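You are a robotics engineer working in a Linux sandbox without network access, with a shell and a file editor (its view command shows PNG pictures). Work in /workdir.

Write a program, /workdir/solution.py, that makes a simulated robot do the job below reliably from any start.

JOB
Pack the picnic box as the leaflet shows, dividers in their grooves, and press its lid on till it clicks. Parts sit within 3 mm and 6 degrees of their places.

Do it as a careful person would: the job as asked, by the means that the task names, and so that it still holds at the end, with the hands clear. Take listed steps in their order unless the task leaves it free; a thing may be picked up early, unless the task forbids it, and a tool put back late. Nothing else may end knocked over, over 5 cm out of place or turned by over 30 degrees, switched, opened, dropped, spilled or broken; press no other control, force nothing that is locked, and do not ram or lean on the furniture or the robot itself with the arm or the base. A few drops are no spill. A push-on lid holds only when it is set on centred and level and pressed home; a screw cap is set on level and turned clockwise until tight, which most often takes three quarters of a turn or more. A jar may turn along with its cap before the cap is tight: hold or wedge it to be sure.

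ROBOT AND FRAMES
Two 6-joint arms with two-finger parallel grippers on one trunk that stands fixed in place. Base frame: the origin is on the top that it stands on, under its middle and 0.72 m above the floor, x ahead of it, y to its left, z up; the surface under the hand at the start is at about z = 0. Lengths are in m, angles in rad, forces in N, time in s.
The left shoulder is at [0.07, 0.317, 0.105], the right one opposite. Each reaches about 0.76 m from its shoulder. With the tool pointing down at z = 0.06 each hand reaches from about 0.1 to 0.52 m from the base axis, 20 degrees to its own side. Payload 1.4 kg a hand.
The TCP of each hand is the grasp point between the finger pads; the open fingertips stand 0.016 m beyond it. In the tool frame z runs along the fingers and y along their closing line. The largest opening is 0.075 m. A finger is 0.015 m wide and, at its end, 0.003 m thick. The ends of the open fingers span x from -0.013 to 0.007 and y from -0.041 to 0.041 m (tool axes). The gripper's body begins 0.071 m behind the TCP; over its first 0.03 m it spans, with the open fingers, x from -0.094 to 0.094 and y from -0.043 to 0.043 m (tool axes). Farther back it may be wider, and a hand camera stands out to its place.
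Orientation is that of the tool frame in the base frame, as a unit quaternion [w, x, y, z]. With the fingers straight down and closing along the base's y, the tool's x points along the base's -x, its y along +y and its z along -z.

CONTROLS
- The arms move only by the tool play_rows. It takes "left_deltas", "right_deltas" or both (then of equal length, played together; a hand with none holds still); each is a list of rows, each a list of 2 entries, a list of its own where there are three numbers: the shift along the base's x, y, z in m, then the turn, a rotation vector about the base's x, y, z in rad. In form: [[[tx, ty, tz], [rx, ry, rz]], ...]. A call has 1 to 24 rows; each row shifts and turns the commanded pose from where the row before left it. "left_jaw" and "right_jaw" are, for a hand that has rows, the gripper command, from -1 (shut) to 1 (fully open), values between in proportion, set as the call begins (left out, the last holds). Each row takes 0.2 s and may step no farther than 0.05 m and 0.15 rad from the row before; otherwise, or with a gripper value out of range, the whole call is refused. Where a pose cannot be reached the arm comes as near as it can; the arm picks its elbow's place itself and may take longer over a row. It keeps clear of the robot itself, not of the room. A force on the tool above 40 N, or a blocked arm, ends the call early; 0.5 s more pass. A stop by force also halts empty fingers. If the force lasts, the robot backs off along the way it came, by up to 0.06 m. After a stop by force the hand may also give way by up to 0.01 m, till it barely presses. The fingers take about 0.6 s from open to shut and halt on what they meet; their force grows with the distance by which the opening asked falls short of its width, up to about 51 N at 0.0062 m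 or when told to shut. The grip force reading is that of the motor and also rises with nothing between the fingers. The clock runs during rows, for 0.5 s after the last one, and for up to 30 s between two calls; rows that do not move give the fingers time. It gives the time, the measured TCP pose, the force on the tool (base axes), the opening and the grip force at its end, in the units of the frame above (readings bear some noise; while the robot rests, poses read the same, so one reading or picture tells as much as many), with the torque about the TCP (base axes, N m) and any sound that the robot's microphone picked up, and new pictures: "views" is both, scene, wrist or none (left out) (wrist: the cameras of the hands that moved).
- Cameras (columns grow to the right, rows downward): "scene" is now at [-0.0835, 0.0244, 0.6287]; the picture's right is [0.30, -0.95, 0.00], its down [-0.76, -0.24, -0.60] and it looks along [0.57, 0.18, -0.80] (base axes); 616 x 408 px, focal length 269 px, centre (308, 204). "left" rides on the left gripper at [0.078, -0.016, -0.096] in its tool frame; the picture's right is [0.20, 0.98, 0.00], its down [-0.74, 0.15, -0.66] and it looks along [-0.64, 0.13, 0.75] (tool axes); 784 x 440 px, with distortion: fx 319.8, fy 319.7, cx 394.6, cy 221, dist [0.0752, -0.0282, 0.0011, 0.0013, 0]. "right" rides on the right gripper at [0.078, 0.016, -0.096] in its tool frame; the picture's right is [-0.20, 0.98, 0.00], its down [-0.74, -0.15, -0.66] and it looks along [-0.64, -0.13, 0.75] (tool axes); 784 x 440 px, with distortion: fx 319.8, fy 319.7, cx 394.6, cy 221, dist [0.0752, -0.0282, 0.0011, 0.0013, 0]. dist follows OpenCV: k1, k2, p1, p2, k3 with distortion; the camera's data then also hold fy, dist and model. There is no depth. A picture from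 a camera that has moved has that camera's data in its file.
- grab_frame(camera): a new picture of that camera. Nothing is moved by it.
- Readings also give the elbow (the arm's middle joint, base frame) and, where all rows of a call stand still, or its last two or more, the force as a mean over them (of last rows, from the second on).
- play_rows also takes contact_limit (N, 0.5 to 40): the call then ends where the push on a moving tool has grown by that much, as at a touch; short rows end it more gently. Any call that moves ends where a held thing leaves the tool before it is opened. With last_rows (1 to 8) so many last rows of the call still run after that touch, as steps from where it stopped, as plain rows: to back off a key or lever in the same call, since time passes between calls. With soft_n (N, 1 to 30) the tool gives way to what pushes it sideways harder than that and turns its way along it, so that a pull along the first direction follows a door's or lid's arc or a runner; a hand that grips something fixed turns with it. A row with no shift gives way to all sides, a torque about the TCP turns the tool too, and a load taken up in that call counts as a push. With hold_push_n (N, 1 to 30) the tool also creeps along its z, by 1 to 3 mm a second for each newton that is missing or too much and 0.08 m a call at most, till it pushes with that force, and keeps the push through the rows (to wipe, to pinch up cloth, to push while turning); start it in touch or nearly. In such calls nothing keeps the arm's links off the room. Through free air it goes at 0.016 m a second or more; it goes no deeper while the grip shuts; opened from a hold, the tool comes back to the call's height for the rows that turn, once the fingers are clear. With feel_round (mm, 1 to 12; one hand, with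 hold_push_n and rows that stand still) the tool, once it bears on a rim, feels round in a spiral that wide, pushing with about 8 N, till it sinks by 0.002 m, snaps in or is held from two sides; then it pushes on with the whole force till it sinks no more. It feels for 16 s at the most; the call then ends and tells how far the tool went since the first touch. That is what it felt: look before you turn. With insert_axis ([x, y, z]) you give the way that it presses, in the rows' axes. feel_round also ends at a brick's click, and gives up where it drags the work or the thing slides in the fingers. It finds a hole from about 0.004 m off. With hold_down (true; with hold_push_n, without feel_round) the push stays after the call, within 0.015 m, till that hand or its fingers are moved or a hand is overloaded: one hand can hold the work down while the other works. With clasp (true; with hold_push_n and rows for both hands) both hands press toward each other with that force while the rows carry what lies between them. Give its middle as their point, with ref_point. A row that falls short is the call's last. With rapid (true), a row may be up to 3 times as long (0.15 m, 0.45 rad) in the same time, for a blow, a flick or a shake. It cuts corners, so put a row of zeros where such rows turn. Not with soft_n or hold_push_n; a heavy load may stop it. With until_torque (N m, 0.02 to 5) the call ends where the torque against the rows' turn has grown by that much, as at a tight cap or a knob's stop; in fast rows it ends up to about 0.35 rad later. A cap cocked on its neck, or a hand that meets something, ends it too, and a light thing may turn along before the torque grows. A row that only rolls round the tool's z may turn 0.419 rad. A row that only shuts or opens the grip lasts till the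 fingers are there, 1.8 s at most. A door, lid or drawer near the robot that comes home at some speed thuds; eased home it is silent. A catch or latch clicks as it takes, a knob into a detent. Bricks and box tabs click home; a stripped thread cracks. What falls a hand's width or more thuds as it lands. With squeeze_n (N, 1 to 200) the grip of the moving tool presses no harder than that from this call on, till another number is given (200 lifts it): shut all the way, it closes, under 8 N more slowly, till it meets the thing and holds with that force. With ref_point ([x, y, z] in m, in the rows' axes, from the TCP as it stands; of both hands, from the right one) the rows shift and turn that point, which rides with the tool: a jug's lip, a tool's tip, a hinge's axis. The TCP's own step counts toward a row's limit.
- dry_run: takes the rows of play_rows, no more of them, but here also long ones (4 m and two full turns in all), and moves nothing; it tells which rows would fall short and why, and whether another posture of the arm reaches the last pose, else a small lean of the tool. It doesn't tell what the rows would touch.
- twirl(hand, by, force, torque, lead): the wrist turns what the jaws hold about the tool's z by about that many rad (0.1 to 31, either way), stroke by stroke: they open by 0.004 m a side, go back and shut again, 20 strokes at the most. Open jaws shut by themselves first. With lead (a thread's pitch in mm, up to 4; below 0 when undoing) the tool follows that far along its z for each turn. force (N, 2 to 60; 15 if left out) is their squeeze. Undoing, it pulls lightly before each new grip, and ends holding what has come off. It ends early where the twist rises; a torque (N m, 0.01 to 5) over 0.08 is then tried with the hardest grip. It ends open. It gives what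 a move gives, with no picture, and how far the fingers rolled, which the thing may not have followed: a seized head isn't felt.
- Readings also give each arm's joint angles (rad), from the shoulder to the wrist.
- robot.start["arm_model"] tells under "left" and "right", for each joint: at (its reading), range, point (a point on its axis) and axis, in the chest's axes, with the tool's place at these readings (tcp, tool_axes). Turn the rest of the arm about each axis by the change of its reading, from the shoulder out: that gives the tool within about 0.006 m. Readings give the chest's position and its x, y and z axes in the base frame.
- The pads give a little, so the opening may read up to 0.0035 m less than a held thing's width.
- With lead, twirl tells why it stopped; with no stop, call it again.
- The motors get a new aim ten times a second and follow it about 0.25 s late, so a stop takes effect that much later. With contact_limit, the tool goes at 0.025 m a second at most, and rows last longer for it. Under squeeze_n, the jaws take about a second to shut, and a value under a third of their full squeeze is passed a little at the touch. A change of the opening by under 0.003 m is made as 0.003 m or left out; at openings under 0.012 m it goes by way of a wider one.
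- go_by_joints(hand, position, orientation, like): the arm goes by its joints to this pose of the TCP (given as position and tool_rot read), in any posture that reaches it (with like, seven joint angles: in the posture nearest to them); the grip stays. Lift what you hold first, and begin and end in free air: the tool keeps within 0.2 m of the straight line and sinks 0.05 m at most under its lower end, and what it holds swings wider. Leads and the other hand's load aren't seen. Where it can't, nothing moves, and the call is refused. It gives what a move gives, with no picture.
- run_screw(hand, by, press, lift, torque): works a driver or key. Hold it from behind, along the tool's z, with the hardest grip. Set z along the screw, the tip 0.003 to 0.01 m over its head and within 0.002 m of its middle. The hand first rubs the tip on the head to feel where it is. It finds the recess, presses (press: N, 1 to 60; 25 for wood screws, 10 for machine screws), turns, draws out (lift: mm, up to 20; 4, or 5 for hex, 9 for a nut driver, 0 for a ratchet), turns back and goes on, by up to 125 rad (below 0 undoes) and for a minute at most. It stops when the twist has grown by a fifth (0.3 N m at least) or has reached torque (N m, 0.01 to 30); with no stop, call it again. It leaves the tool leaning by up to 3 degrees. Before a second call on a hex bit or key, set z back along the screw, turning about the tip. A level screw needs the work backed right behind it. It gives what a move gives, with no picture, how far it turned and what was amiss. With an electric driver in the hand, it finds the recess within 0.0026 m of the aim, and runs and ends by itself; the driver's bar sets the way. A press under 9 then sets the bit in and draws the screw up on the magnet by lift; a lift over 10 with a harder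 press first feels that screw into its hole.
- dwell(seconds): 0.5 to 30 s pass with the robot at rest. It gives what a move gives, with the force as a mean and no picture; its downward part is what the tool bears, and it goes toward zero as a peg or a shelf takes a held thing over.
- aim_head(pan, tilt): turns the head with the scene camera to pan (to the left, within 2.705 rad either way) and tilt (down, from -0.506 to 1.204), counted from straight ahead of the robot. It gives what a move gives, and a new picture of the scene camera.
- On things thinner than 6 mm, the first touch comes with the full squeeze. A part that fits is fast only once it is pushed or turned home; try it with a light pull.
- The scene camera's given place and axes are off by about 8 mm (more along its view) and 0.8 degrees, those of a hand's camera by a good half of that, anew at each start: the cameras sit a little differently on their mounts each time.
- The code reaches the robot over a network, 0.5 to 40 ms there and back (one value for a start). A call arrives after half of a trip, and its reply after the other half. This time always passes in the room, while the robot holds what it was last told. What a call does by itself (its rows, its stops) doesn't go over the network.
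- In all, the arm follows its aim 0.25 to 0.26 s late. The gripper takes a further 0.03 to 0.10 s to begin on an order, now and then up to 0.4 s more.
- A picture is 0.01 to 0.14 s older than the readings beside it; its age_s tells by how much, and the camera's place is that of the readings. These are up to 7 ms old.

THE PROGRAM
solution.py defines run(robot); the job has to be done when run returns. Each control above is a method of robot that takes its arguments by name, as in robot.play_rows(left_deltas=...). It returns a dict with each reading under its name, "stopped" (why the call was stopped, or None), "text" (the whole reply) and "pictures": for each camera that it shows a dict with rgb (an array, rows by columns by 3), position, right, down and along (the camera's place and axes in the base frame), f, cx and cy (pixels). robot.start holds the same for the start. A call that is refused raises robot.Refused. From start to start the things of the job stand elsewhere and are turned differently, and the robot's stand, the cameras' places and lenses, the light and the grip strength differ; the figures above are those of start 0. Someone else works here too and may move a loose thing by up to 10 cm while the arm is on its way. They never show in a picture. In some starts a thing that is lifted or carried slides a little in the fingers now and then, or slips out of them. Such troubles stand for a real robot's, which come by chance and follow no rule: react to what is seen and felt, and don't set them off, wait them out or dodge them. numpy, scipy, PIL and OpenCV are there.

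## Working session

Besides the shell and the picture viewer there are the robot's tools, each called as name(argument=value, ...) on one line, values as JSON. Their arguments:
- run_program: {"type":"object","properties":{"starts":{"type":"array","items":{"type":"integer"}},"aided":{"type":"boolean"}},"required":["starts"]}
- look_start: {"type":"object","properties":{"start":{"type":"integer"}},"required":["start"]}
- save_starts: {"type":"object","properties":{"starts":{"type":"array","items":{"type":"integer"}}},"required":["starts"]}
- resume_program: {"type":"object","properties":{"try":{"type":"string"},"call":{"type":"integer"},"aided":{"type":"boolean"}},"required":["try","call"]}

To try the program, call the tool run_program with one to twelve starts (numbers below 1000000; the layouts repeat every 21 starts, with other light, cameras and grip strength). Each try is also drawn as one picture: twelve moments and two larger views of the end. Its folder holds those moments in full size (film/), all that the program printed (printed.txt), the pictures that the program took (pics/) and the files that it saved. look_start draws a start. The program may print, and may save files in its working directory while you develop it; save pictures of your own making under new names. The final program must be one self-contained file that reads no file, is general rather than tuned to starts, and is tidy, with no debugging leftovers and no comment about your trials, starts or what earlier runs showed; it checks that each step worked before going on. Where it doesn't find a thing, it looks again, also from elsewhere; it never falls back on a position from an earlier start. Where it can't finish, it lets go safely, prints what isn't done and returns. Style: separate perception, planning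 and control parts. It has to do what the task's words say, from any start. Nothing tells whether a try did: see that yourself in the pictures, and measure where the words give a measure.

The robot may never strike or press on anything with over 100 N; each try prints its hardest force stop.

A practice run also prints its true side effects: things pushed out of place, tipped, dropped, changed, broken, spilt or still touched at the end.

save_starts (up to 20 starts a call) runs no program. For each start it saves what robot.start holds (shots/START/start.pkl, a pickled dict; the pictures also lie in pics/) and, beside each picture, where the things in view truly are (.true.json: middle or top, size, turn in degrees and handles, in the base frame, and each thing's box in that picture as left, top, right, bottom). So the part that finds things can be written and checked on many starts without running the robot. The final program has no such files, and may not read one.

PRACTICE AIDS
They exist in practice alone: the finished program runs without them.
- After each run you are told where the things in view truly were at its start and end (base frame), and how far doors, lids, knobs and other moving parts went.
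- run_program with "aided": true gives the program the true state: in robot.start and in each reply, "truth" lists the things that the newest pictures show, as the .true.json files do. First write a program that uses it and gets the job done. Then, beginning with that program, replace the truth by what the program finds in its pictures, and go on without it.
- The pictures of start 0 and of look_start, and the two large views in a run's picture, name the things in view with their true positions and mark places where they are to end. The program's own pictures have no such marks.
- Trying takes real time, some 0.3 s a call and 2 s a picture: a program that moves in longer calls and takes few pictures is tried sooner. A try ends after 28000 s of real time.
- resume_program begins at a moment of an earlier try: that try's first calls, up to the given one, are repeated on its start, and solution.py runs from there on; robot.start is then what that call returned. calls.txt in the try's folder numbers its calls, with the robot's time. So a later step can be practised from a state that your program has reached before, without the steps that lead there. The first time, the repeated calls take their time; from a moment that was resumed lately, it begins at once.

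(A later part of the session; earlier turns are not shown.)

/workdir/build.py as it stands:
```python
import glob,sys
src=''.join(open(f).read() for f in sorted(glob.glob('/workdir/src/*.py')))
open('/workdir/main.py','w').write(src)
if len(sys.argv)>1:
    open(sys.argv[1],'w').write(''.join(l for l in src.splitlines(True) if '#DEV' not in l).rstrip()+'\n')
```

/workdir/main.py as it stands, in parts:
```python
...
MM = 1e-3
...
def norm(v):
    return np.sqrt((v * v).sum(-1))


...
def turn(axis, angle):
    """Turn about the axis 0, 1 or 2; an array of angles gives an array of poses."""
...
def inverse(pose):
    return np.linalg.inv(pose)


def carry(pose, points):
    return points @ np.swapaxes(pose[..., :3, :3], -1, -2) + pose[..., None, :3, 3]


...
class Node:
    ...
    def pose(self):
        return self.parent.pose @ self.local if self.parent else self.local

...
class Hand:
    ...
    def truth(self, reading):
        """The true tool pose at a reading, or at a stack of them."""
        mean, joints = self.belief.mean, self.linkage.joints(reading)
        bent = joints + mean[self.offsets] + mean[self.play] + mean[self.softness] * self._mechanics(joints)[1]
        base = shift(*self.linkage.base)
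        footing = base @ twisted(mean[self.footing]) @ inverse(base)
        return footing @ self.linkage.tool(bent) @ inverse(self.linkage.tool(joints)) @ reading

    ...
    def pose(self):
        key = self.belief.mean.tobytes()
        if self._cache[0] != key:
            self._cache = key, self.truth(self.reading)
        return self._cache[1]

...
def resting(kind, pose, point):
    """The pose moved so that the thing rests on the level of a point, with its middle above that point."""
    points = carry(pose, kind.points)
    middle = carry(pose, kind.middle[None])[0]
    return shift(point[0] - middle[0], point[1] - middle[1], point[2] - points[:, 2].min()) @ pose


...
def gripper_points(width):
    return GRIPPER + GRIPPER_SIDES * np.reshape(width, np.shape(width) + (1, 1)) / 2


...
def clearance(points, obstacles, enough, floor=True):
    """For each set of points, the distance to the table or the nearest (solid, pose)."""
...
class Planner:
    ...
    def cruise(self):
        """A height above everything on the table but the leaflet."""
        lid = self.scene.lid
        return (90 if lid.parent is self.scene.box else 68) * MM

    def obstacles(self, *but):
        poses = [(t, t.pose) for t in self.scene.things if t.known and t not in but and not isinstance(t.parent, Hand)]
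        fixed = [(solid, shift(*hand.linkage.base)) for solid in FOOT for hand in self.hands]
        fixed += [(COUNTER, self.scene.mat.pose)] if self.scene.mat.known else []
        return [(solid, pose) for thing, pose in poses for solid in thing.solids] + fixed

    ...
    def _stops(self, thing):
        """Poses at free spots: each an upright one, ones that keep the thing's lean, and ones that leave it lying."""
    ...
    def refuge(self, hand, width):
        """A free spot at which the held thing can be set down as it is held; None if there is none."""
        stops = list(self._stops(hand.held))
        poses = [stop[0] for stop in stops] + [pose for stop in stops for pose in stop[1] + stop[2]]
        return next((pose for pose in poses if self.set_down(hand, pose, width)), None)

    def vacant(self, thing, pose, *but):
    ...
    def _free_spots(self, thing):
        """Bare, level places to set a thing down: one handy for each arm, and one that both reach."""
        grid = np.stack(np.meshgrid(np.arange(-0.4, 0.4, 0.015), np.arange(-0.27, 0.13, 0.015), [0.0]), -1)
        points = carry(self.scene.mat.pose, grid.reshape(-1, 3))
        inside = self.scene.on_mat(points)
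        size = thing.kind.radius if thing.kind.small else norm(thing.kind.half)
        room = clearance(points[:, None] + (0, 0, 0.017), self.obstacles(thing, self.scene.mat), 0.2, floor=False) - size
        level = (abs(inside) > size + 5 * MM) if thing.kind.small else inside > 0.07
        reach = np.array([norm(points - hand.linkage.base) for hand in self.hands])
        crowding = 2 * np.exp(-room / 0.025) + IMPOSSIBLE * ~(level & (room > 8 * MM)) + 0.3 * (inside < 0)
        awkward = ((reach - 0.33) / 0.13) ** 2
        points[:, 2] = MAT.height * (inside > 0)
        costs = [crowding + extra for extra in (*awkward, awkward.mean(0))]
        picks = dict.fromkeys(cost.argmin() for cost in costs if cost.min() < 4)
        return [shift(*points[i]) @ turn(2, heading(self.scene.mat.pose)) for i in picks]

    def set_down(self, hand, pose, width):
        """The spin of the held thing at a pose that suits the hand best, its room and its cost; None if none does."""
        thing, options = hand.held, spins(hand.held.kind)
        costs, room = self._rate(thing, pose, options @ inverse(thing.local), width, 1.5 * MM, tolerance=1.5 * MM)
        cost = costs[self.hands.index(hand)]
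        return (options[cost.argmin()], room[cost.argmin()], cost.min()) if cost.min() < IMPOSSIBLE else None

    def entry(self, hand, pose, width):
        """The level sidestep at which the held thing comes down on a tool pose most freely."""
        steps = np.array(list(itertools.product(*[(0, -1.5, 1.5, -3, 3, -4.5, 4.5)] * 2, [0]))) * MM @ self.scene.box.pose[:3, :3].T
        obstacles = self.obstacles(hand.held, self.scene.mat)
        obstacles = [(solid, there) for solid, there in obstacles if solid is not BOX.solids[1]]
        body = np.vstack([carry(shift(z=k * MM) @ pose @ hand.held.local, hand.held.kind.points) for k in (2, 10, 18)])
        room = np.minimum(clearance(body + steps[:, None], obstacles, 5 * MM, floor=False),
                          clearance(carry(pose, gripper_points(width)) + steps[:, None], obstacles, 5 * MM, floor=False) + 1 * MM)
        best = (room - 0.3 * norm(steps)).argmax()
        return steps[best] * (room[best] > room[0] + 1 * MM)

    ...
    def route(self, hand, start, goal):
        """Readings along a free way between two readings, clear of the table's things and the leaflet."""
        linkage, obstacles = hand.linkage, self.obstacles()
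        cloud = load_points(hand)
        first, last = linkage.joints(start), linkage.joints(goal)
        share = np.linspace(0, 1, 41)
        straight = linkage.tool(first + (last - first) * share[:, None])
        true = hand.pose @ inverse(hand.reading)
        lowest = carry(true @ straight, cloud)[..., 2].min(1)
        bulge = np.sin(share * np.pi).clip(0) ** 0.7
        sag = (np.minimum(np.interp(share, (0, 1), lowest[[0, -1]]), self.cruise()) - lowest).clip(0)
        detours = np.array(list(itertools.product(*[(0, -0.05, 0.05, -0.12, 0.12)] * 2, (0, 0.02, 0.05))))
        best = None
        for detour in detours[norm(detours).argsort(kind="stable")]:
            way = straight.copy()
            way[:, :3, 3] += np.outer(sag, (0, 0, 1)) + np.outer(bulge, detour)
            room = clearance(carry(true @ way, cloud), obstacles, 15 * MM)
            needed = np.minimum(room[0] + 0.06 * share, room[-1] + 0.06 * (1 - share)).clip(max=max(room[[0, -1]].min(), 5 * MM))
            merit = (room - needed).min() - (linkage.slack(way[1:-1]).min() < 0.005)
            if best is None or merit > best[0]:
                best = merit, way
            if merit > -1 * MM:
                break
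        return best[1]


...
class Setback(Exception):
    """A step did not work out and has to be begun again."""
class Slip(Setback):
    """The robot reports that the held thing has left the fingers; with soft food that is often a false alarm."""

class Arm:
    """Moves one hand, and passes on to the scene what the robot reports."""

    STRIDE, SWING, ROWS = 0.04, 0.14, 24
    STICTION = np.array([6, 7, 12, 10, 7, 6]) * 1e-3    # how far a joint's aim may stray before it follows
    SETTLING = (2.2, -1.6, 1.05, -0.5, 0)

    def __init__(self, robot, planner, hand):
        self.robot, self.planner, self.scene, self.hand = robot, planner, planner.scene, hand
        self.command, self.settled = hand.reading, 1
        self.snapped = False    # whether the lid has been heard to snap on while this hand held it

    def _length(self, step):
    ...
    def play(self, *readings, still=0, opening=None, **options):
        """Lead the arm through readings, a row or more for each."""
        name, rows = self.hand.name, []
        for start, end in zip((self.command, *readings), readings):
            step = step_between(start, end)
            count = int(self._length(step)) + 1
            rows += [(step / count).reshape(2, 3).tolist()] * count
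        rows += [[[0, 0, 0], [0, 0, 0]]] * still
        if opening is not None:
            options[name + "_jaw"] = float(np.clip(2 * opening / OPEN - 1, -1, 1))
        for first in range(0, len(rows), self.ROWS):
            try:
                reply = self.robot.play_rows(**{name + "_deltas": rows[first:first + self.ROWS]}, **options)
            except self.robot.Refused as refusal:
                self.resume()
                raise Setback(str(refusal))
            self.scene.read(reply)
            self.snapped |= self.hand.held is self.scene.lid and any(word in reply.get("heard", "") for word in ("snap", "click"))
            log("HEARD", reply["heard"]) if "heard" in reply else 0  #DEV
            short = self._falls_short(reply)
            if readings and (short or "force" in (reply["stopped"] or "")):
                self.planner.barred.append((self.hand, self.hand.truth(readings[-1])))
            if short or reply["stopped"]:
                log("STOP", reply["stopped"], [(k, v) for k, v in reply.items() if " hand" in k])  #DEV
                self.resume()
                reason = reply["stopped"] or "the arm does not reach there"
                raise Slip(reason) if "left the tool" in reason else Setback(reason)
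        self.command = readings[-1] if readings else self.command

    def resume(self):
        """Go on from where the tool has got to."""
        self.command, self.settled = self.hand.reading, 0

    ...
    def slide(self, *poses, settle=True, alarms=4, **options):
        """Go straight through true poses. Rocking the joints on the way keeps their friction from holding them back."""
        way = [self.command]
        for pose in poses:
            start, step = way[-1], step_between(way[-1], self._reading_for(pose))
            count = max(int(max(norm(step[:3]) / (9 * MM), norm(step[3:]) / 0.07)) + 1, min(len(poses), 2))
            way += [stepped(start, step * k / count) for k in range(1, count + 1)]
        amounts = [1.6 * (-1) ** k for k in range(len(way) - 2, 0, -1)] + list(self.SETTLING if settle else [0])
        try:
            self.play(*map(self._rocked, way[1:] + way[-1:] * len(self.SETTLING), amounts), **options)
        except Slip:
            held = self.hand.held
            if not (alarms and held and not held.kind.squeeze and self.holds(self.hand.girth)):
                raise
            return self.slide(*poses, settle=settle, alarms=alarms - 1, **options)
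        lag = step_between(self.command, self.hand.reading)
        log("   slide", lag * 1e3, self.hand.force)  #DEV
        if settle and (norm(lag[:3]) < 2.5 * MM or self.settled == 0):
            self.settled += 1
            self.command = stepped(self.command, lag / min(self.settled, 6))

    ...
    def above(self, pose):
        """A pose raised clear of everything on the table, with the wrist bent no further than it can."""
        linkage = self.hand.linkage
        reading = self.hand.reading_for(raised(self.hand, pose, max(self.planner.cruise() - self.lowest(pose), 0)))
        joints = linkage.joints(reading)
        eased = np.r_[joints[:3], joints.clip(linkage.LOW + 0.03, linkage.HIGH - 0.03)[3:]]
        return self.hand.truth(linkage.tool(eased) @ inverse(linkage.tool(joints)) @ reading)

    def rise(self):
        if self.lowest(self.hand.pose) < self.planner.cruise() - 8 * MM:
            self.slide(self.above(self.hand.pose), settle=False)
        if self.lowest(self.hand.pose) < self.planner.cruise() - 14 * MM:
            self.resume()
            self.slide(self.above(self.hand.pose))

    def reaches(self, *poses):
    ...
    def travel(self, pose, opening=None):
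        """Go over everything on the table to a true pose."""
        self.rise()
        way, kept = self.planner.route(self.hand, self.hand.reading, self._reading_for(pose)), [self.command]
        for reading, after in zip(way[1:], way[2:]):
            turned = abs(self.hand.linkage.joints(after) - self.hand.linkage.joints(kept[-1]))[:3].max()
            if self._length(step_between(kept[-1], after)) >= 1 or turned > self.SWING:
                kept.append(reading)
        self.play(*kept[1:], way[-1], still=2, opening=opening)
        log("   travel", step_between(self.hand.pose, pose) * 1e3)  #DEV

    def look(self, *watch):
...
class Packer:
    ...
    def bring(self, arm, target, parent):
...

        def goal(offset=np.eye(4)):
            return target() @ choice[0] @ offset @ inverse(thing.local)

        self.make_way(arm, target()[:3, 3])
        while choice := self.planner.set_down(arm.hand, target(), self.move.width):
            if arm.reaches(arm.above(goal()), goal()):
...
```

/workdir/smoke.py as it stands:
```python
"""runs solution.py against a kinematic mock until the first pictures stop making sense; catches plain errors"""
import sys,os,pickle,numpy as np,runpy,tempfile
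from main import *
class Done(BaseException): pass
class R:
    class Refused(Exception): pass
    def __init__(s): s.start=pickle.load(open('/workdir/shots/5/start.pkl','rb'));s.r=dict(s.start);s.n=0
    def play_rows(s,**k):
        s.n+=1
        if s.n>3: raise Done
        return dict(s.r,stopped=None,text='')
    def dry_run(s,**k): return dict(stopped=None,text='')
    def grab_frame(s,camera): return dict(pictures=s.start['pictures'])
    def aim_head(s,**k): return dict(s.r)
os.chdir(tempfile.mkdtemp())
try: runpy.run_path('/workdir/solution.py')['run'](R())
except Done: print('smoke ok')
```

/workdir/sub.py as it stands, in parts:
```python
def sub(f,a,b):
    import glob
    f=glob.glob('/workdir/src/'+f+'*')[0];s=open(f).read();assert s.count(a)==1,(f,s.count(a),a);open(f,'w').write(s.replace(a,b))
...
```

```bash
cd /workdir && cat src/d_scene.py | tail -n +331
```

```text
        self._calibrate()
        self._regain()
        plain = self.picture
        boxed = Picture(data, self.gains[name], LID_VEIL) if self._under_lid() else plain
        for thing in (self.mat, self.box, *self.parts, self.lid):
            self.picture = boxed if self.box in (thing, thing.parent) and thing is not self.lid else plain
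            if thing.known and (thing.sure or (not thing.lost and (not self.close or thing in (self.mat, self.box)))):
                self._follow(thing)
        self._anchor()
        if not self.close and not self.leaflet.known:
            self._find_surroundings()
        sought = [t for t in (self.box, self.lid, *self.parts)
                  if (t.lost or (self.close and not t.sure)) and not isinstance(t.parent, Hand)]
        for kind in dict.fromkeys(t.kind for t in sought):
            self._search([t for t in sought if t.kind is kind])
        if not self.rack.sure:
            self._find_rack()
        for thing in self.parts:
            if thing.kind.small and not (thing.sure or thing.lost or thing.parent) and self._displaced(thing):
                self.refute(thing)
        for thing in self.parts:
            if self.close and self.shows(thing) and thing.toppled and not isinstance(thing.parent, Hand):
                thing.reversal += self._weigh_ends(thing)
        if self.focus and self.focus.lost:
            self._note_searched()

    # ---- what a picture should show ---------------------------------------------------

    def _others(self, *but):
        """Everything else that can hide a thing, as (solid, pose in the camera's frame)."""
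        view = inverse(self.camera.pose)
        nodes = [t for t in self.things if t.known and t is not self.mat] + list(self.hands.values())
        nodes = [node for node in nodes if node not in but]
        poses = [view @ node.pose for node in nodes]
        return [(solid, pose) for node, pose in zip(nodes, poses) for solid in node.solids if solid.paint != "clear"]

    def _under_lid(self):
        """Whether the box is seen through the lid's dome."""
        view = inverse(self.camera.pose)
        return (self.lid.parent is not None and self.box.known
                and hidden(carry(view, self.box.middle[None]), [(LID.solids[-1], view @ self.lid.pose)], 0.0)[0])

    def _limbs(self):
        view = inverse(self.camera.pose)
        return [(solid, view @ hand.linkage.links(hand.joints)[link]) for hand in self.hands.values() for link, solid in LIMBS]

    def _relation(self, node):
        """A node's pose in the camera's frame, its twist per error, and that twist's covariance."""
        slopes = adjoint(inverse(node.pose)) @ (node.slopes() - self.camera.slopes())
        return inverse(self.camera.pose) @ node.pose, slopes, slopes @ self.belief.cov @ slopes.T

    def _on_level(self, pixels, height):
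        """Where the sight lines through pixels meet a level plane."""
        eye = self.camera.pose
        rays = self.picture.rays(np.asarray(pixels, float)) @ eye[:3, :3].T
        return eye[:3, 3] + rays * ((height - eye[2, 3]) / rays[:, 2:].clip(max=-1e-3))

    def _blobs(self, mask, height, least):
        """The patches of a mask, each as a sample of its points on a level plane and its area there."""
        count, labels, stats, _ = cv2.connectedComponentsWithStats(mask.astype("u1"))
        for label in range(1, count):
            x, y, width, rows, size = stats[label]
            if size >= least:
                pixels = np.argwhere(labels[y:y + rows, x:x + width] == label)[::size // 1500 + 1, ::-1] + (x, y)
                points = self._on_level(pixels, height)
                depth = carry(inverse(self.camera.pose), points)[:, 2].mean()
                yield points, size * (depth / self.picture.focal[0]) ** 2

    def _balance(self, name):
        """Set the camera's white balance from the bare mat; tells whether it changed."""
        grid = np.stack(np.meshgrid(np.arange(-0.38, 0.39, 0.01), np.arange(-0.13, 0.14, 0.01), [0.006]), -1)
        points = carry(inverse(self.camera.pose) @ self.mat.pose, grid.reshape(-1, 3))
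        points = points[self.picture.shows(self.picture.pixels(points))]
        points = points[~hidden(points, self._others(self.mat), 8 * MM)]
        pixels = self.picture.pixels(points)[None]
        bare = probe(self.picture.paint("mat"), pixels)[0] > 0.2 if len(points) else np.zeros(0, bool)
        if bare.sum() < 120:
            return False
        gain = MAT_COLOUR / np.median(probe(self.picture.raw, pixels)[0][bare], axis=0)
        changed = abs(gain / self.gains[name] - 1).max() > 0.05
        self.gains[name] = (gain + self.gains[name]) / 2 if self.close and not changed else gain
        return changed

    # ---- following known things -------------------------------------------------------

    def _accept(self, match, slopes, pose, middle, radius, fault=0.12 * MM):
        """Fuse a match, allowing for small faults of the shape and the lens."""
        blur = fault + 0.15 * norm((pose @ shift(*middle))[:3, 3]) / self.picture.focal[0]
        change = adjoint(shift(*middle))
        floor = change @ np.diag(np.repeat([blur, blur / radius], 3) ** 2) @ change.T
        soften = np.linalg.inv(np.eye(6) + match.information @ floor)
        self.belief.update(slopes, soften @ match.information, soften @ match.pull)

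    def _calibrate(self):
        """Learn from the fingers how a hand's camera sits on its mount."""
        hand = self.camera.parent
        if hand is None or hand.width < 20 * MM or np.trace(self.belief.cov[self.camera.slot, self.camera.slot]) < 1e-6:
            return
        pose, slopes, covariance = self._relation(hand)
        match = fit(self.picture, hand.solids, pose, covariance, self._others(hand), rounds=7)
        self.fits.append(("fingers", match))  #DEV
        if match and match.count > 120 and match.support > 0.8:
            self._accept(match, slopes, pose, np.zeros(3), 0.05)

    def _anchor(self):
        """Tie the belief to the base frame by the foot of the robot's trunk."""
        pose, slopes, _ = self._relation(self.trunk)
        match = self._track(self.trunk, self._others(self.trunk)) if not self.close or norm(pose[:3, 3]) < 0.3 else None
        self.fits.append(("trunk", match))  #DEV
        if match and match.support > 0.7 + 0.1 * self.close and match.count > (35 if self.close else 12):
            self._accept(match, slopes, pose, np.zeros(3), 0.05, 1 * MM)

    def _regain(self):
        """If the mat is out of place in a hand's picture, see whether the arm stands otherwise than believed."""
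        hand, others, belief = self.camera.parent, self._others(self.mat), self.belief
        match = hand and self._track(self.mat, others)
        if not match or match.count < 60 or match.support > 0.75:
            return
        plain = belief.mean.copy(), belief.cov.copy()
        best = self._agreement(match) + 0.12, *plain
        belief.mean, belief.cov = (array.copy() for array in plain)
        hand.mistrust()
        wary, (pose, _, covariance) = belief.cov.copy(), self._relation(self.mat)
        root = np.linalg.cholesky(covariance + 1e-12 * np.eye(6))
        ways = np.linalg.svd(Outline(self.picture, MAT.solids, pose, others).slopes(pose) @ root, full_matrices=False)[2]
        for way in (0 * ways[0], *ways[:3], *-ways[:3]):
            belief.mean, belief.cov = plain[0].copy(), wary.copy()
            near = fit(self.picture, MAT.solids, pose @ twisted(1.5 * root @ way), covariance, others)
            other = near and fit(self.picture, MAT.solids, pose, covariance, others, near.pose)
            if other and other.count > 60 and other.support > max(0.75, match.support + 0.1):
                best = max(best, (self._agreement(other), belief.mean, belief.cov), key=lambda entry: entry[0])
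            if best[0] > 0.92:
                break
        _, belief.mean, belief.cov = best
        self.fits.append(("REGAIN %.2f" % best[0] + "!" * (best[1] is not plain[0]), match))  #DEV

    def _agreement(self, match):
        """Take in a match of the mat, and tell how well the mat and the box then agree with the picture."""
        pose, slopes, _ = self._relation(self.mat)
        self._accept(match, slopes, pose, MAT.middle, MAT.radius)
        box = self.box.known and self._track(self.box, self._others(self.box, *self._riders(self.box)))
        return (match.support + box.support) / 2 if box and box.count > 80 else match.support

    def _riders(self, thing):
        """Dividers in their grooves are fitted as one with the box, whose own edges are easily mistaken."""
        return [part for part in self.parts if part.packed and part.parent is thing and part.kind in DIVIDERS]

    def _track(self, thing, others, slack=np.zeros(6)):
        """Fit a thing near where it is believed to be, allowing it to have strayed by a slack."""
        pose, _, covariance = self._relation(thing)
        covariance = covariance + doubt(thing.kind, thing.base, slack)
        solids = thing.solids + [solid.placed(rider.local) for rider in self._riders(thing) for solid in rider.solids]
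        outline = Outline(self.picture, solids, pose, others)
        if len(outline) < 16:
            return None
        moves = outline.slopes(pose)
        reach = 3 * np.sqrt(((moves @ covariance) * moves).sum(1)).max()
        starts = [None]
        if reach > 6 and thing.kind is not MAT:
            starts = [slide_onto(self.picture, solids, pose, others, min(reach, 70))[0]]
        if thing.kind in DIVIDERS and slack.any():
            starts += [pose @ shift(k * slack[0]) for k in (-2, -1, 1, 2)]
        if thing.kind.mark.blends and slack.any():
            starts += [pose @ shift(x * MM, y * MM) for x, y in ((0, 0), (2, 0), (-2, 0), (0, 2), (0, -2))]
        if thing.kind.small and isinstance(thing.parent, Hand) and slack.any():     # it may have swung between the pads
            swings = shift(*BITE) @ turn(1, np.array([-18, 18, -36, 36]) * DEG) @ shift(*-BITE)
            starts += list(pose @ inverse(thing.local) @ swings @ thing.local)
        if thing is self.box and self.close:    # its rims have several edges side by side
            starts += [pose @ shift(x * MM, y * MM) for x, y in ((0, 0), (3, 0), (-3, 0), (0, 3), (0, -3))]
        best, puff = None, 4 if thing.kind in CAKES and isinstance(thing.parent, Hand) else 0.25
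        for match in filter(None, (fit(self.picture, solids, pose, covariance, others, s, puff=puff) for s in starts)):
            if best is None or match.support > best.support + 0.015:
                best = match
            if best.support > 0.965:
                break
        return best

    def _slacks(self, thing):
        """The ways in which a thing may have strayed unnoticed, each with the support below which it is tried."""
        if thing is self.box:
            return [(spread(np.array([k, k, 0.3]), np.array([0.3, 0.3, 1.5 + k / 4])), 0.88) for k in (3, 22)]
        if isinstance(thing.parent, Hand):
            return [(spread(np.array([k / 2, 0.3, k]), np.array([0.5, 6, 0.5])) * in_sight(thing.kind), 0.8) for k in (3, 7)]
        flat, at_stake = np.array([1, 1, 0.05, 0.03, 0.03, 1]), thing is self.focus
        if thing.parent is self.box and thing.kind.small:
            return [(flat * spread(3, 6), 0.7), (spread(4, 10), 0.5 * at_stake)]
        if thing is self.mat or (thing.kind in DIVIDERS and thing.parent is self.box):
            return [(spread(3, 6), 0.7 * at_stake)]
        level, bound = flat if thing.kind in DIVIDERS else 1, 0.75 if thing.kind.small else 0.88
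        return [(level * spread(3, 6), bound), (level * spread(9, 14), bound * at_stake)]

    def _follow(self, thing):
        kind = thing.kind
        distance = norm(thing.middle - self.camera.pose[:3, 3])
        if (thing.packed and kind.small) or (thing.sure and not self.close) or (self.close and distance > 0.26 + 2 * kind.radius):
            return
        others, strayed = self._others(thing, *self._riders(thing)), np.zeros(6)
        match = self._track(thing, others)
        steady = thing.parent is not None and kind is not LID
        for slack, bound in self._slacks(thing):
            if match and match.support < bound and match.count > 24 and self.close:
                wider, gain = self._track(thing, others, slack), (1.5 if steady else 1.1) / np.sqrt(match.count)
                if wider and wider.support > max(0.65, match.support + gain) and wider.count > 0.7 * match.count:
                    match, strayed = wider, slack
                    self.fits.append(("WIDE", None))  #DEV
        self.fits.append((kind.name, match))  #DEV
        if match and match.support > (0.35 if kind is MAT and not self.close else 0.45 if isinstance(thing.parent, Hand) else 0.55):
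            thing.loosen(strayed + spread(np.array([0.08, 0.08, 0.03]), 0.2) * kind.small)
            pose, slopes, _ = self._relation(thing)
            self._accept(match, slopes, pose, kind.middle, kind.radius)
            thing.seen, thing.sure = self.count, thing.sure or self.close
        elif match and match.count > (45 if steady else 30) and match.support < 0.3 and not thing.packed:
            thing.missed = self.count

    def _weigh_ends(self, thing):
        """What the picture says for a toppled thing being the other way round."""
        kind, pose = thing.kind, self._relation(thing)[0]
        if kind is OMELETTE:
            return swirl_score(self.picture, pose @ kind.flip) - swirl_score(self.picture, pose)
        loose, others = doubt(kind, np.eye(4), spread(1.5, 8)), self._others(thing)
        believed, turned = (fit(self.picture, kind.solids, way, loose, others) for way in (pose, pose @ kind.flip))
        slope = np.clip(thing.pose[2, 2], -0.15, 0.15) * (kind in CAKES)    # a cake's narrower top lies lower
        return slope + (turned.snugness - believed.snugness if believed and turned else 0)

    # ---- finding things ---------------------------------------------------------------

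    def _enter(self, thing, pose, sigma, parent=None):
        """Enter a newly found thing; where it lies on its level is known only as seen from the camera."""
        thing.put(pose, np.r_[0.3, 0.3, sigma[2:]], parent)
        sighting = np.linalg.inv(doubt(thing.kind, pose, np.r_[sigma[:2], np.ones(4)]))
        self.belief.update(self._relation(thing)[1], sighting, np.zeros(6))

    def _find_mat(self):
        """The mat is the cool rectangle on the warm table that bears the box; its y axis points ahead."""
        cell, (_, saturation, value) = 0.005, self.picture.hsv
        span = np.arange(-200, 201) * cell
        grid = np.stack(np.meshgrid(span, span, [MAT.height]), -1)[:, :, 0]
        pixels = self.picture.pixels(carry(inverse(self.camera.pose), grid))
        coolness = probe((1 - saturation / 0.35).clip(0, 1) * (value > 0.25), pixels) * self.picture.shows(pixels)
        yellow = probe(self.picture.paint("yellow"), pixels) * self.picture.shows(pixels)
        length, width = np.round(2 * MAT.half / cell).astype(int)
        best = 0.25, None
        for yaw in range(-180, 0, 3):
            spin = cv2.getRotationMatrix2D((200, 200), yaw, 1)
            plan, box = (cv2.warpAffine(image.astype("f4"), spin, image.shape) for image in (coolness, yellow))
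            band, ends = cv2.blur(plan, (length, 5)), cv2.blur(plan, (5, width))
            sides = np.maximum(*(np.roll(band, k * (width // 2 + 3), 0) for k in (-1, 1)))
            ends = np.maximum(*(np.roll(ends, k * (length // 2 + 3), 1) for k in (-1, 1)))
            borne = cv2.dilate(cv2.blur(box, (30, 22)), np.ones((width // 3, length // 2)))
            score = (cv2.blur(plan, (length, width)) - 0.7 * sides - 0.3 * ends) * (borne / 0.6).clip(0, 1)
            row, column = np.unravel_index(score.argmax(), score.shape)
            if score.max() > best[0]:
                best = score.max(), turn(2, yaw * DEG) @ shift(span[column], span[row])
        print(best[0]) if PRINT else 0  #DEV
        if best[1] is not None:
            self._enter(self.mat, best[1], spread(np.array([20, 20, 0.1]), np.array([0.01, 0.01, 3])))

    def on_mat(self, point):
        """How far a point lies inside the mat's edge, seen from above."""
        return (MAT.half - abs(carry(inverse(self.mat.pose), np.atleast_2d(point))[:, :2])).min(1)

    def level(self, point):
        return MAT.height * np.clip(0.5 + self.on_mat(point)[0] / 0.03, 0, 1)

    def in_box(self, points):
        """Whether a point, or any of several, lies over the box."""
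        return self.box.known and (abs(carry(inverse(self.box.pose), np.atleast_2d(points))[:, :2]) < BOX.half).all(1).any()

    def _rest(self, kind, lean, yaw, point):
        """The pose, and the doubt about it, of a thing at rest with its middle over a point."""
        inside, boxed = self.on_mat(point)[0], kind is not BOX and self.in_box(point)
        astride = abs(inside) < (kind.radius + 10 * MM if kind.small else 25 * MM)
        level = RACK_FLOOR if kind in DIVIDERS and not boxed else self.level(point)
        level += boxed * (BOX.height - 4 * MM if kind is LID else FLOOR)
        pose = resting(kind, turn(2, yaw) @ turn(1, lean * DEG), (point[0], point[1], level))
        tilt = 12 if lean or boxed or (astride and kind.small) else 3 if astride or kind.small else 0.3
        return pose, spread(np.array([10, 10, 10 if boxed else 3 if astride else 0.5]), np.array([tilt, tilt, 12]))

    def _candidates(self, kind, wanted):
        """Points over which lies a patch of a kind's topmost paint that nothing else accounts for."""
        mark, size = kind.mark, np.sort(kind.mark.high - kind.mark.low)
        view = inverse(self.camera.pose)
        screen = [(LEAFLET.solids[0], view @ self.leaflet.pose)]
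        if not self.close and kind is ROLL:     # the arms are black and white too
            screen += self._limbs()
        owners = [(solid, view @ other.pose) for other in self.things
                  if not other.lost and other not in wanted and any(s.paint == mark.paint for s in other.solids)
                  and not (kind is LID and self.close and self.in_box(other.middle))
                  for solid in other.solids if solid.paint != "clear"]
        mask = self.picture.paint(mark.paint) > 0.5
        for points, area in self._blobs(mask, mark.centre[2] + 4 * MM, 40 if self.close else 3):
            point, seen = points.mean(0), carry(view, points)
            u, v, _ = carry(inverse(self.mat.pose), point[None])[0]
            if (0.08 < area / (size[1] * size[2]) < 3 and abs(u) < 0.6 and -0.4 < v < 0.3
                    and 0.06 < min(norm(point - hand.linkage.base) for hand in self.hands.values()) < 0.85
                    and norm(point[:2]) > 65 * MM
                    and not (self.cloth.known and norm((point - self.cloth.middle)[:2]) < 0.055)
                    and (not self.close or norm(seen.mean(0)) < 0.3 + kind.radius)
                    and hidden(seen, screen, 3 * MM).mean() < 0.5 and hidden(2 * seen, owners, 2 * MM).mean() < 0.6):
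                yield point

    def _recognise(self, kind, point, others):
        """Try a kind over a point in each of its ways of resting; gives the best (merit, pose, sigma, match)."""
        view, eye = inverse(self.camera.pose), self.camera.pose[:3, 3]
        reach = np.clip(kind.radius * self.picture.focal[0] / norm(carry(view, point[None])[0]) / 2, 3, 30)
        trials, found = [], []
        for lean in (0, *kind.topples):
            step = 15 if not kind.small else 30 if self.close else 45
            yaws = range(-90, 90, step) if not kind.is_round else range(0, 360, step) if lean else [0]
            for yaw in yaws:
                pose, sigma = self._rest(kind, lean, heading(self.mat.pose) + yaw * DEG, point)
                mark = carry(pose, kind.mark.centre[None])[0]
                pose[:3, 3] += eye + (point - eye) * (mark[2] - eye[2]) / (point[2] - eye[2]) - mark
                slid, score = slide_onto(self.picture, kind.solids, view @ pose, others, reach)
                trials.append((score + 0.1 * (lean == 0), pose, sigma, slid))
        for score, pose, sigma, slid in sorted(trials, key=lambda trial: -trial[0])[:4 if self.close else 2]:
            if kind in DIVIDERS and self.close and abs(slid[:3, 1] @ slid[:3, 3]) < 0.25 * norm(slid[:3, 3]):
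                break   # seen end on, its ends are too easily mistaken
            slopes = adjoint(inverse(pose)) @ self.camera.slopes()
            covariance = doubt(kind, pose, sigma) + slopes @ self.belief.cov @ slopes.T
            match = fit(self.picture, kind.solids, view @ pose, covariance, others, slid) if score > 0.15 else None
            if match and match.count > 20 and match.contrast > 0.3:
                found.append((match.support + match.contrast + 0.05 * (pose[2, 2] > 0.9), pose, sigma, match))
        return max(found, key=lambda entry: entry[0], default=(0,))

    def _worth_a_try(self, point, wanted):
        """A patch is examined if it lies where a wanted thing should be, or could be in the hand's way."""
        if not self.close and any(kind is wanted[0].kind and norm((p - point)[:2]) < 0.03 for kind, p in self.phantoms):
            return False
        if any(t.known and norm((t.middle - point)[:2]) < 25 * MM + t.kind.radius / 3 for t in wanted):
            return True
        lost = [t for t in wanted if t.lost]
        if self.box in lost:
            return True
        if self.focus in lost:
            return self.close or self.focus.parent is self.box or not self.in_box(point)
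        handy = not self.close or norm((self.camera.parent.pose[:3, 3] - point)[:2]) < 0.12
        return bool(lost) and handy and not self.in_box(point)

    def _search(self, wanted):
        """Look for things of one kind that are unknown, gone from their place or not yet seen from close by."""
        kind, others = wanted[0].kind, self._others(*wanted)
        points = [point for point in self._candidates(kind, wanted) if self._worth_a_try(point, wanted)]
        if kind.mark.blends and self.close and self.focus in wanted and self.focus.parent is self.box:
            points += [self.focus.middle + (x, y, 0) for x, y in itertools.product((0, -0.02, 0.02), repeat=2)]
        if self.close and self.focus in wanted and not self.focus.lost:
            points.append(carry(self.focus.pose, kind.mark.centre[None])[0])
        found = [self._recognise(kind, point, others) for point in points]
        if not self.close:
            self.hints.setdefault(kind, []).extend(points)
        taken = [t.middle for t in self.parts if t.kind is kind and not t.lost and t not in wanted]
        for merit, pose, sigma, match in sorted((f for f in found if f[0] > 1.0), key=lambda entry: -entry[0]):
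            middle = (self.camera.pose @ match.pose @ shift(*kind.middle))[:3, 3]
            there = [t for t in wanted if t.known and norm(t.middle - middle) < 15 * MM + kind.radius]
            lost = [t for t in wanted if t.lost]
            thing = min(there or lost, key=lambda t: norm(t.middle - middle) if t.known else 0.12, default=None)
            body = carry(self.camera.pose @ match.pose, kind.middle + 0.7 * (kind.points - kind.middle))
            boxed = kind is not BOX and self.in_box(body)   # only the robot puts things there
            if thing and (thing.handled or not boxed) and all(norm(middle - other) > min(kind.half) for other in taken):
                self.fits.append((kind.name + " found %.2f" % merit, match))  #DEV
                self._enter(thing, pose, sigma, self.box if kind is not BOX and self.in_box(middle) else None)
                self._accept(match, self._relation(thing)[1], inverse(self.camera.pose) @ pose, kind.middle, kind.radius)
                thing.seen, thing.missed, thing.reversal = self.count, -1, 0.0
                thing.sure = self.close and (thing is self.focus and match.support > 0.92 if kind in DIVIDERS else match.support > 0.75)
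                wanted.remove(thing)
                taken.append(middle)

    def _displaced(self, thing):
        """Whether the picture shows some other part where a thing was thought to be."""
        return not self.shows(thing) and any(
            other.kind.small and other.sure and self.shows(other) and norm(other.middle - thing.middle) < min(other.kind.half) + 8 * MM
            for other in self.parts)

    def _note_searched(self):
        points = carry(inverse(self.camera.pose) @ self.mat.pose, AROUND_MAT)
        shown = self.picture.shows(self.picture.pixels(points), 25) & (points[:, 2] > 0)
        shown &= ~hidden(points, self._others() + ([] if self.close else self._limbs()), 10 * MM)
        self.unsearched[shown] *= np.where(norm(points[shown]) < 0.28, 0.1, 1) if self.close else 0.65

    def _find_surroundings(self):
        """The leaflet leans behind the mat, and a cloth may lie near it."""
        behind, sigma = self.mat.pose @ shift(y=0.18) @ turn(0, -30 * DEG), spread(np.array([15, 15, 1]), 1)
        match = fit(self.picture, LEAFLET.solids, inverse(self.camera.pose) @ behind, doubt(LEAFLET, behind, sigma), [])
        self.fits.append(("leaflet", match))  #DEV
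        self.leaflet.put(self.camera.pose @ match.pose if match and match.support > 0.5 else behind, sigma, self.mat)
        patches = [(area, points.mean(0)) for points, area in self._blobs(self.picture.paint("teal") > 0.5, 0.025, 60)
                   if self.on_mat(points.mean(0))[0] > -0.3]
        if patches:
            self.cloth.put(shift(*max(patches, key=lambda patch: patch[0])[1][:2]), spread(5, 1), self.mat)

    def _find_rack(self):
        """The rack lies under the two dividers while they stand side by side."""
        long, short = self.parts[:2]
        if long.known and short.known and not (long.parent or short.parent) and norm(long.middle - short.middle) < 0.06:
            x, y, _ = (long.middle + short.middle) / 2
            self.rack.put(shift(x, y, MAT.height) @ turn(2, heading(long.pose)), spread(1, 1), self.mat)
            self.rack.sure = long.sure and short.sure
```

```bash
cd /workdir && cp -r src src_bak5 && grep -h "WIDE" runs/040_start125/dev.txt | head -12 | cut -c1-260; cat sub.py; sed -n 1,60p rec.py
```

```text
  74  100.5   290   look left 0.7s mat 1.00/136 | box 0.95/467 | long divider 0.97/120 | short divider 0.94/79 | WIDE | green cake 0.87/53 | lid 0.86/93
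 154  202.4   563   look left 0.6s fingers 0.91/180 | mat 1.00/117 | box 0.89/248 | long divider 0.98/117 | short divider 0.92/26 | WIDE | roll 0.92/91 | lid 0.90/286
 193  252.9   692   look left 0.4s fingers 0.89/195 | mat 0.97/100 | roll 0.97/29 | WIDE | lid 0.82/289
 236  306.2   840   look left 0.2s mat 0.98/164 | WIDE | roll 0.95/81
 245  320.8   866   look left 0.8s mat 0.82/60 | WIDE | box 0.86/132 | long divider 0.76/25 | WIDE | roll 0.81/52 | pink cake 1.00/51 | green cake 0.81/42 | bottle 0.97/59
def sub(f,a,b):
    import glob
    f=glob.glob('/workdir/src/'+f+'*')[0];s=open(f).read();assert s.count(a)==1,(f,s.count(a),a);open(f,'w').write(s.replace(a,b))
def cut(f,a,b,new):
    import glob
    f=glob.glob('/workdir/src/'+f+'*')[0];s=open(f).read();assert s.count(a)==1,(f,s.count(a),a);i=s.index(a);j=s.index(b,i+1) if b else len(s);open(f,'w').write(s[:i]+new+s[j:])
"""dev recorder: logs calls, snapshots the scene before each observe, checkpoints the packer."""
import pickle,io,os,time,sys,numpy as np
import main as M,cv2
cv2.setNumThreads(1)
np.set_printoptions(linewidth=200,suppress=True,precision=1)
SHARED={n:v for n,v in vars(M).items() if isinstance(v,(M.Kind,M.Solid))}
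for n,v in list(SHARED.items()):
    if isinstance(v,M.Kind):
        SHARED[n+'.solids']=v.solids
IDS={id(v):n for n,v in SHARED.items()}
class P(pickle.Pickler):
    def persistent_id(s,o):
        if id(o) in IDS: return IDS[id(o)]
        if isinstance(o,Rec): return 'robot'
        if isinstance(o,(M.Picture,M.Match)): return 'none'
class U(pickle.Unpickler):
    robot=None
    def persistent_load(s,k): return s.robot if k=='robot' else None if k=='none' else SHARED[k]
def save(o,f):
    with open(f,'wb') as h: P(h,4).dump(o)
def load(f,robot=None):
    u=U(open(f,'rb'));u.robot=robot;o=u.load()
    sc=o[0] if isinstance(o,tuple) else o.scene
    for h in sc.hands.values(): h.solids=M.finger_solids(h.width)
    for t in sc.things:
        t.solids=t.kind.solids;t.__dict__.setdefault('reversal',0.);t.__dict__.setdefault('handled',t.parent is not None)
    if not hasattr(sc,'trunk'): sc.trunk=M.Thing(sc.belief,M.TRUNK);sc.trunk.put(np.eye(4),M.spread(20,.01));sc.things.append(sc.trunk)
    sc.__dict__.setdefault('hints',{});sc.__dict__.setdefault('unsearched',np.ones(len(M.AROUND_MAT)))
    return o
EVENTS=('take','leave','jostle','lose','refute')
class Abort(Exception): pass
class Rec:
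    setbacks=0;limit=99;calls=99999
    def __init__(s,robot,n=0):
        s.r=robot;s.start=robot.start;s.Refused=robot.Refused;s.n=n;s.clock=0;s.depth=0;os.makedirs('snap',exist_ok=True);s.f=open('log.pkl','wb');s.truth=robot.start.get('truth');s.keep('start',{},robot.start)
    def keep(s,name,kw,r):
        q={k:v for k,v in r.items() if k!='pictures'};pickle.dump((s.n,name,kw,q),s.f);s.f.flush();s.clock=r.get('clock',s.clock);s.truth=r.get('truth',s.truth)
    def __getattr__(s,name):
        def call(**kw):
            r=getattr(s.r,name)(**kw);s.n+=1;s.keep(name,kw,r);return r
        return call
def install(rec):
    out=open('dev.txt','w');t0=time.time()
    def log(*a):
        print(f'{rec.n:4d} {rec.clock:6.1f} {time.time()-t0:5.0f}',*a,file=out,flush=True)
        rec.setbacks+=a[0]=='SETBACK'
        if a[0]=='=== ' and (rec.setbacks>=rec.limit or rec.n>rec.calls): raise Abort
    M.log=log
    obs=M.Scene.observe
    def observe(sc,name,data):
        save((sc,name,data,rec.truth),f'snap/{rec.n:04d}{name[0]}.pkl');t=time.process_time();obs(sc,name,data)
        log('  look',name,f'{time.process_time()-t:.1f}s',' | '.join(f'{k[:16]} {m.support:.2f}/{m.count}' if m else k for k,m in sc.fits if m or k=='WIDE'))
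    M.Scene.observe=observe
    for nm in EVENTS:
        def wrap(nm,f):
            def g(sc,*a):
                rec.depth+=1
                if rec.depth==1: pickle.dump((rec.n,'event',nm,[('T',sc.things.index(x)) if isinstance(x,M.Thing) else ('H',x.name) if isinstance(x,M.Hand) else ('V',x) for x in a]),rec.f)
                try: return f(sc,*a)
                finally: rec.depth-=1
```

```bash
cd /workdir && cat > e.py <<'EOF'
from sub import *
# 1 route
sub('e','''        true = hand.pose @ inverse(hand.reading)
        lowest = carry(true @ straight, cloud)[..., 2].min(1)
''','''        lowest = carry(hand.truth(straight), cloud)[..., 2].min(1)
''')
sub('e','clearance(carry(true @ way, cloud), obstacles, 15 * MM)','clearance(carry(hand.truth(way), cloud), obstacles, 15 * MM)')
# 2 goal check
sub('f','''        def goal(offset=np.eye(4)):
            return target() @ choice[0] @ offset @ inverse(thing.local)
''','''        def goal(offset=np.eye(4)):
            if self.planner.cramped(arm.hand, target() @ choice[0] @ inverse(thing.local), self.move.width):
                raise Setback("it has shifted in the fingers so that they find no room")
            return target() @ choice[0] @ offset @ inverse(thing.local)
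''')
sub('e','''    def entry(self, hand, pose, width):''','''    def cramped(self, hand, pose, width):
        """Whether a loaded gripper would run into something at a tool pose."""
        return clearance(carry(pose, gripper_points(width)), self.obstacles(hand.held), 5 * MM) < -4 * MM

    def entry(self, hand, pose, width):''')
sub('d','''                if wider and wider.support > max(0.65, match.support + gain) and wider.count > 0.7 * match.count:
''','''                swung = wider and isinstance(thing.parent, Hand) and wider.pose[:3, 2] @ match.pose[:3, 2] < np.cos(12 * DEG)
                if wider and wider.support > max(0.86 if swung else 0.65, match.support + gain) and wider.count > 0.7 * match.count:
''')
# 3 refuge
sub('e','''        stops = list(self._stops(hand.held))
        poses = [stop[0] for stop in stops] + [pose for stop in stops for pose in stop[1] + stop[2]]
        return next((pose for pose in poses if self.set_down(hand, pose, width)), None)
''','''        kind, stops = hand.held.kind, list(self._stops(hand.held))
        poses = [stop[0] for stop in stops] + [pose for stop in stops for pose in stop[1] + stop[2]]
        leans = [turn(2, yaw * DEG) @ turn(axis, lean * DEG) for lean in (12, -12, 24, -24) for axis in (0, 1) for yaw in range(0, 180, 45)]
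        poses += [resting(kind, lean, spot[:3, 3]) for lean in leans for spot in {stop[0][0, 3]: stop[0] for stop in stops}.values()]
        return next((pose for pose in poses if self.set_down(hand, pose, width)), None)
''')
sub('e','''        crowding = 2 * np.exp(-room / 0.025) + IMPOSSIBLE * ~(level & (room > 8 * MM)) + 0.3 * (inside < 0)
''','''        crowding = (2 * np.exp(-room / 0.025) + IMPOSSIBLE * ~(level & (room > 8 * MM)) + 0.3 * (inside < 0)
                    + 1.2 * norm((points - thing.middle)[:, :2]))
''')
sub('e','if cost.min() < 4)','if cost.min() < 4.5)')
# 4 shortfall
sub('f','''class Arm:
''','''class Shortfall(Setback):
    """The robot would not go where a row led."""


class Arm:
''')
sub('f','''                reason = reply["stopped"] or "the arm does not reach there"
                raise Slip(reason) if "left the tool" in reason else Setback(reason)
''','''                if not reply["stopped"]:
                    raise Shortfall("the arm does not reach there")
                raise (Slip if "left the tool" in reply["stopped"] else Setback)(reply["stopped"])
''')
EOF
python3 e.py; grep -n "STOP" runs/040_start118/dev.txt | head -5 | cut -c1-420; python3 lg.py 40.118 | tail -30 | cut -c1-200
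```

```text
359: 288  381.7   921 STOP stopped in row 2 (left hand): the held thing left the tool; the commanded pose is now the measured one [('stopped in row 2 (left hand)', 'the held thing left the tool; the commanded pose is now the measured one')]
401: 321  457.8  1076 STOP None [('left hand out of reach, approached as far as the arm can', "row 3 (row 3: the arm would meet the robot's body; short by 0.003 m and 0.017 rad)")]
404: 322  458.5  1076 STOP None [('left hand out of reach, approached as far as the arm can', "row 1 (row 1: the arm would meet the robot's body; short by 0.006 m and 0.017 rad)")]
407: 323  459.2  1077 STOP None [('left hand out of reach, approached as far as the arm can', "row 1 (row 1: the arm would meet the robot's body; short by 0.007 m and 0.017 rad)")]
410: 324  459.9  1078 STOP None [('left hand out of reach, approached as far as the arm can', "row 1 (row 1: the arm would meet the robot's body; short by 0.007 m and 0.017 rad)")]
## 118 | 0 box  | 6 LD l0° h-0.2 =0.07 | 56 SD l0° h-1.6 =0.11 | 101 roll l10° =0.40 | 125 roll l30° =0.14 | 151 roll l30° =0.86[-1.8 -1.9 0. -0.2 0.1 -0.] | 176 roll l0° =0.06 | 207 roll l30° =0.35 |
```

```bash
cd /workdir && sed -n 385,412p runs/040_start118/dev.txt | cut -c1-230
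```

```text
 305  398.7   995 BARRED right hand would fall short: row 8, 9 (row 8: the arm would meet the other arm; short by 0.022 m and 0.052 rad; no clear posture r
 305  398.7  1005 pick green cake right [12.5  0.8] [128.1 247.7  14.1] tilt 46 False
 306  398.7  1015 BARRED right hand would fall short: row 9 (row 9: the arm would meet the robot's body; short by 0.046 m and 0.0 rad; no clear posture rea
 306  398.7  1017 SETBACK no grip reaches it
 306  398.7  1017 ===  green cake
 307  398.7  1018 BARRED left hand would fall short: row 8 (row 8: the arm would meet the robot's body; short by 0.031 m and 0.14 rad; no clear posture rea
 310  431.2  1027    travel [ 0.5 -1.7 -3.1 -0.1  2.5  2.5]
 311  431.2  1032   look right 2.0s fingers 0.88/165 | REGAIN 0.81! 0.08/79 | mat 0.87/100 | box 0.67/289 | long divider 0.58/59 | short divider 0.71/72 | green cake found 0.83/42
 311  431.2  1034 pick green cake left [3.9 8.5] [133.8 250.   14.8] tilt 33 False
 312  436.1  1038    slide [ 0.2  2.3 -0.3  4.3  4.3 -1.5] [-0.5 -2.1 -1.4]
 314  442.5  1045    travel [-1.5 -2.8 -2.7  5.3 15.4 -9.4]
 316  446.3  1050    travel [-1.4 -1.4  0.7  4.   4.3  9.8]
 317  446.3  1052   look left 0.4s mat 0.98/195 | WIDE | green cake 0.79/38 | bottle 0.94/16
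 319  456.4  1072    slide [-0.3  0.7 -0.5  1.8  7.5 -0.2] [-1.2  0.8 -0.1]
 320  456.4  1074   look left 0.2s mat 0.97/185 | green cake 0.77/53
 320  456.4  1074    miss [ -0.7  -0.4   1.    4.4 -16.9 -43.5]
 321  457.8  1076 STOP None [('left hand out of reach, approached as far as the arm can', "row 3 (row 3: the arm would meet the robot's body; short by 0.003 m and 0.017 rad)")]
 321  457.8  1076 SETBACK the arm does not reach there
 321  457.8  1076 ===  green cake
 322  458.5  1076 STOP None [('left hand out of reach, approached as far as the arm can', "row 1 (row 1: the arm would meet the robot's body; short by 0.006 m and 0.017 rad)")]
 322  458.5  1076 SETBACK the arm does not reach there
 322  458.5  1076 ===  green cake
 323  459.2  1077 STOP None [('left hand out of reach, approached as far as the arm can', "row 1 (row 1: the arm would meet the robot's body; short by 0.007 m and 0.017 rad)")]
 323  459.2  1077 SETBACK the arm does not reach there
 323  459.2  1077 ===  green cake
 324  459.9  1078 STOP None [('left hand out of reach, approached as far as the arm can', "row 1 (row 1: the arm would meet the robot's body; short by 0.007 m and 0.017 rad)")]
 324  459.9  1078 SETBACK the arm does not reach there
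 324  459.9  1078 ===  green cake
```

```bash
cd /workdir && cat > e.py <<'EOF'
from sub import *
sub('f','''            self.play(*map(self._rocked, way[1:] + way[-1:] * len(self.SETTLING), amounts), **options)
        except Slip:
''','''            self.play(*map(self._rocked, way[1:] + way[-1:] * len(self.SETTLING), amounts), **options)
        except Shortfall:       # close to the robot's body there may be no room to rock
            self.play(way[-1], still=2, **options)
        except Slip:
''')
sub('f','''        if self.lowest(self.hand.pose) < self.planner.cruise() - 8 * MM:
            self.slide(self.above(self.hand.pose), settle=False)
        if self.lowest(self.hand.pose) < self.planner.cruise() - 14 * MM:
            self.resume()
            self.slide(self.above(self.hand.pose))
''','''        """Go up clear of everything on the table; where the arm cannot go straight up, it goes back the way it came."""
        try:
            if self.lowest(self.hand.pose) < self.planner.cruise() - 8 * MM:
                self.slide(self.above(self.hand.pose), settle=False)
            if self.lowest(self.hand.pose) < self.planner.cruise() - 14 * MM:
                self.resume()
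                self.slide(self.above(self.hand.pose))
        except Shortfall:
            self.play(self.perch, still=2)
''')
sub('f','''        self.command, self.settled = hand.reading, 1
        self.snapped''','''        self.command, self.settled = hand.reading, 1
        self.perch = hand.reading   # where the last travel ended
        self.snapped''')
sub('f','''        self.play(*kept[1:], way[-1], still=2, opening=opening)
''','''        self.play(*kept[1:], way[-1], still=2, opening=opening)
        self.perch = self.command
''')
EOF
python3 e.py; cat sol_rec.py > solution.py; cat sol_rec.py; python3 build.py && timeout 500 python3 smoke.py | tail -5
```

```text
import sys; sys.path.insert(0,'/workdir')
import rec
def run(robot): rec.run(robot)
smoke ok
```

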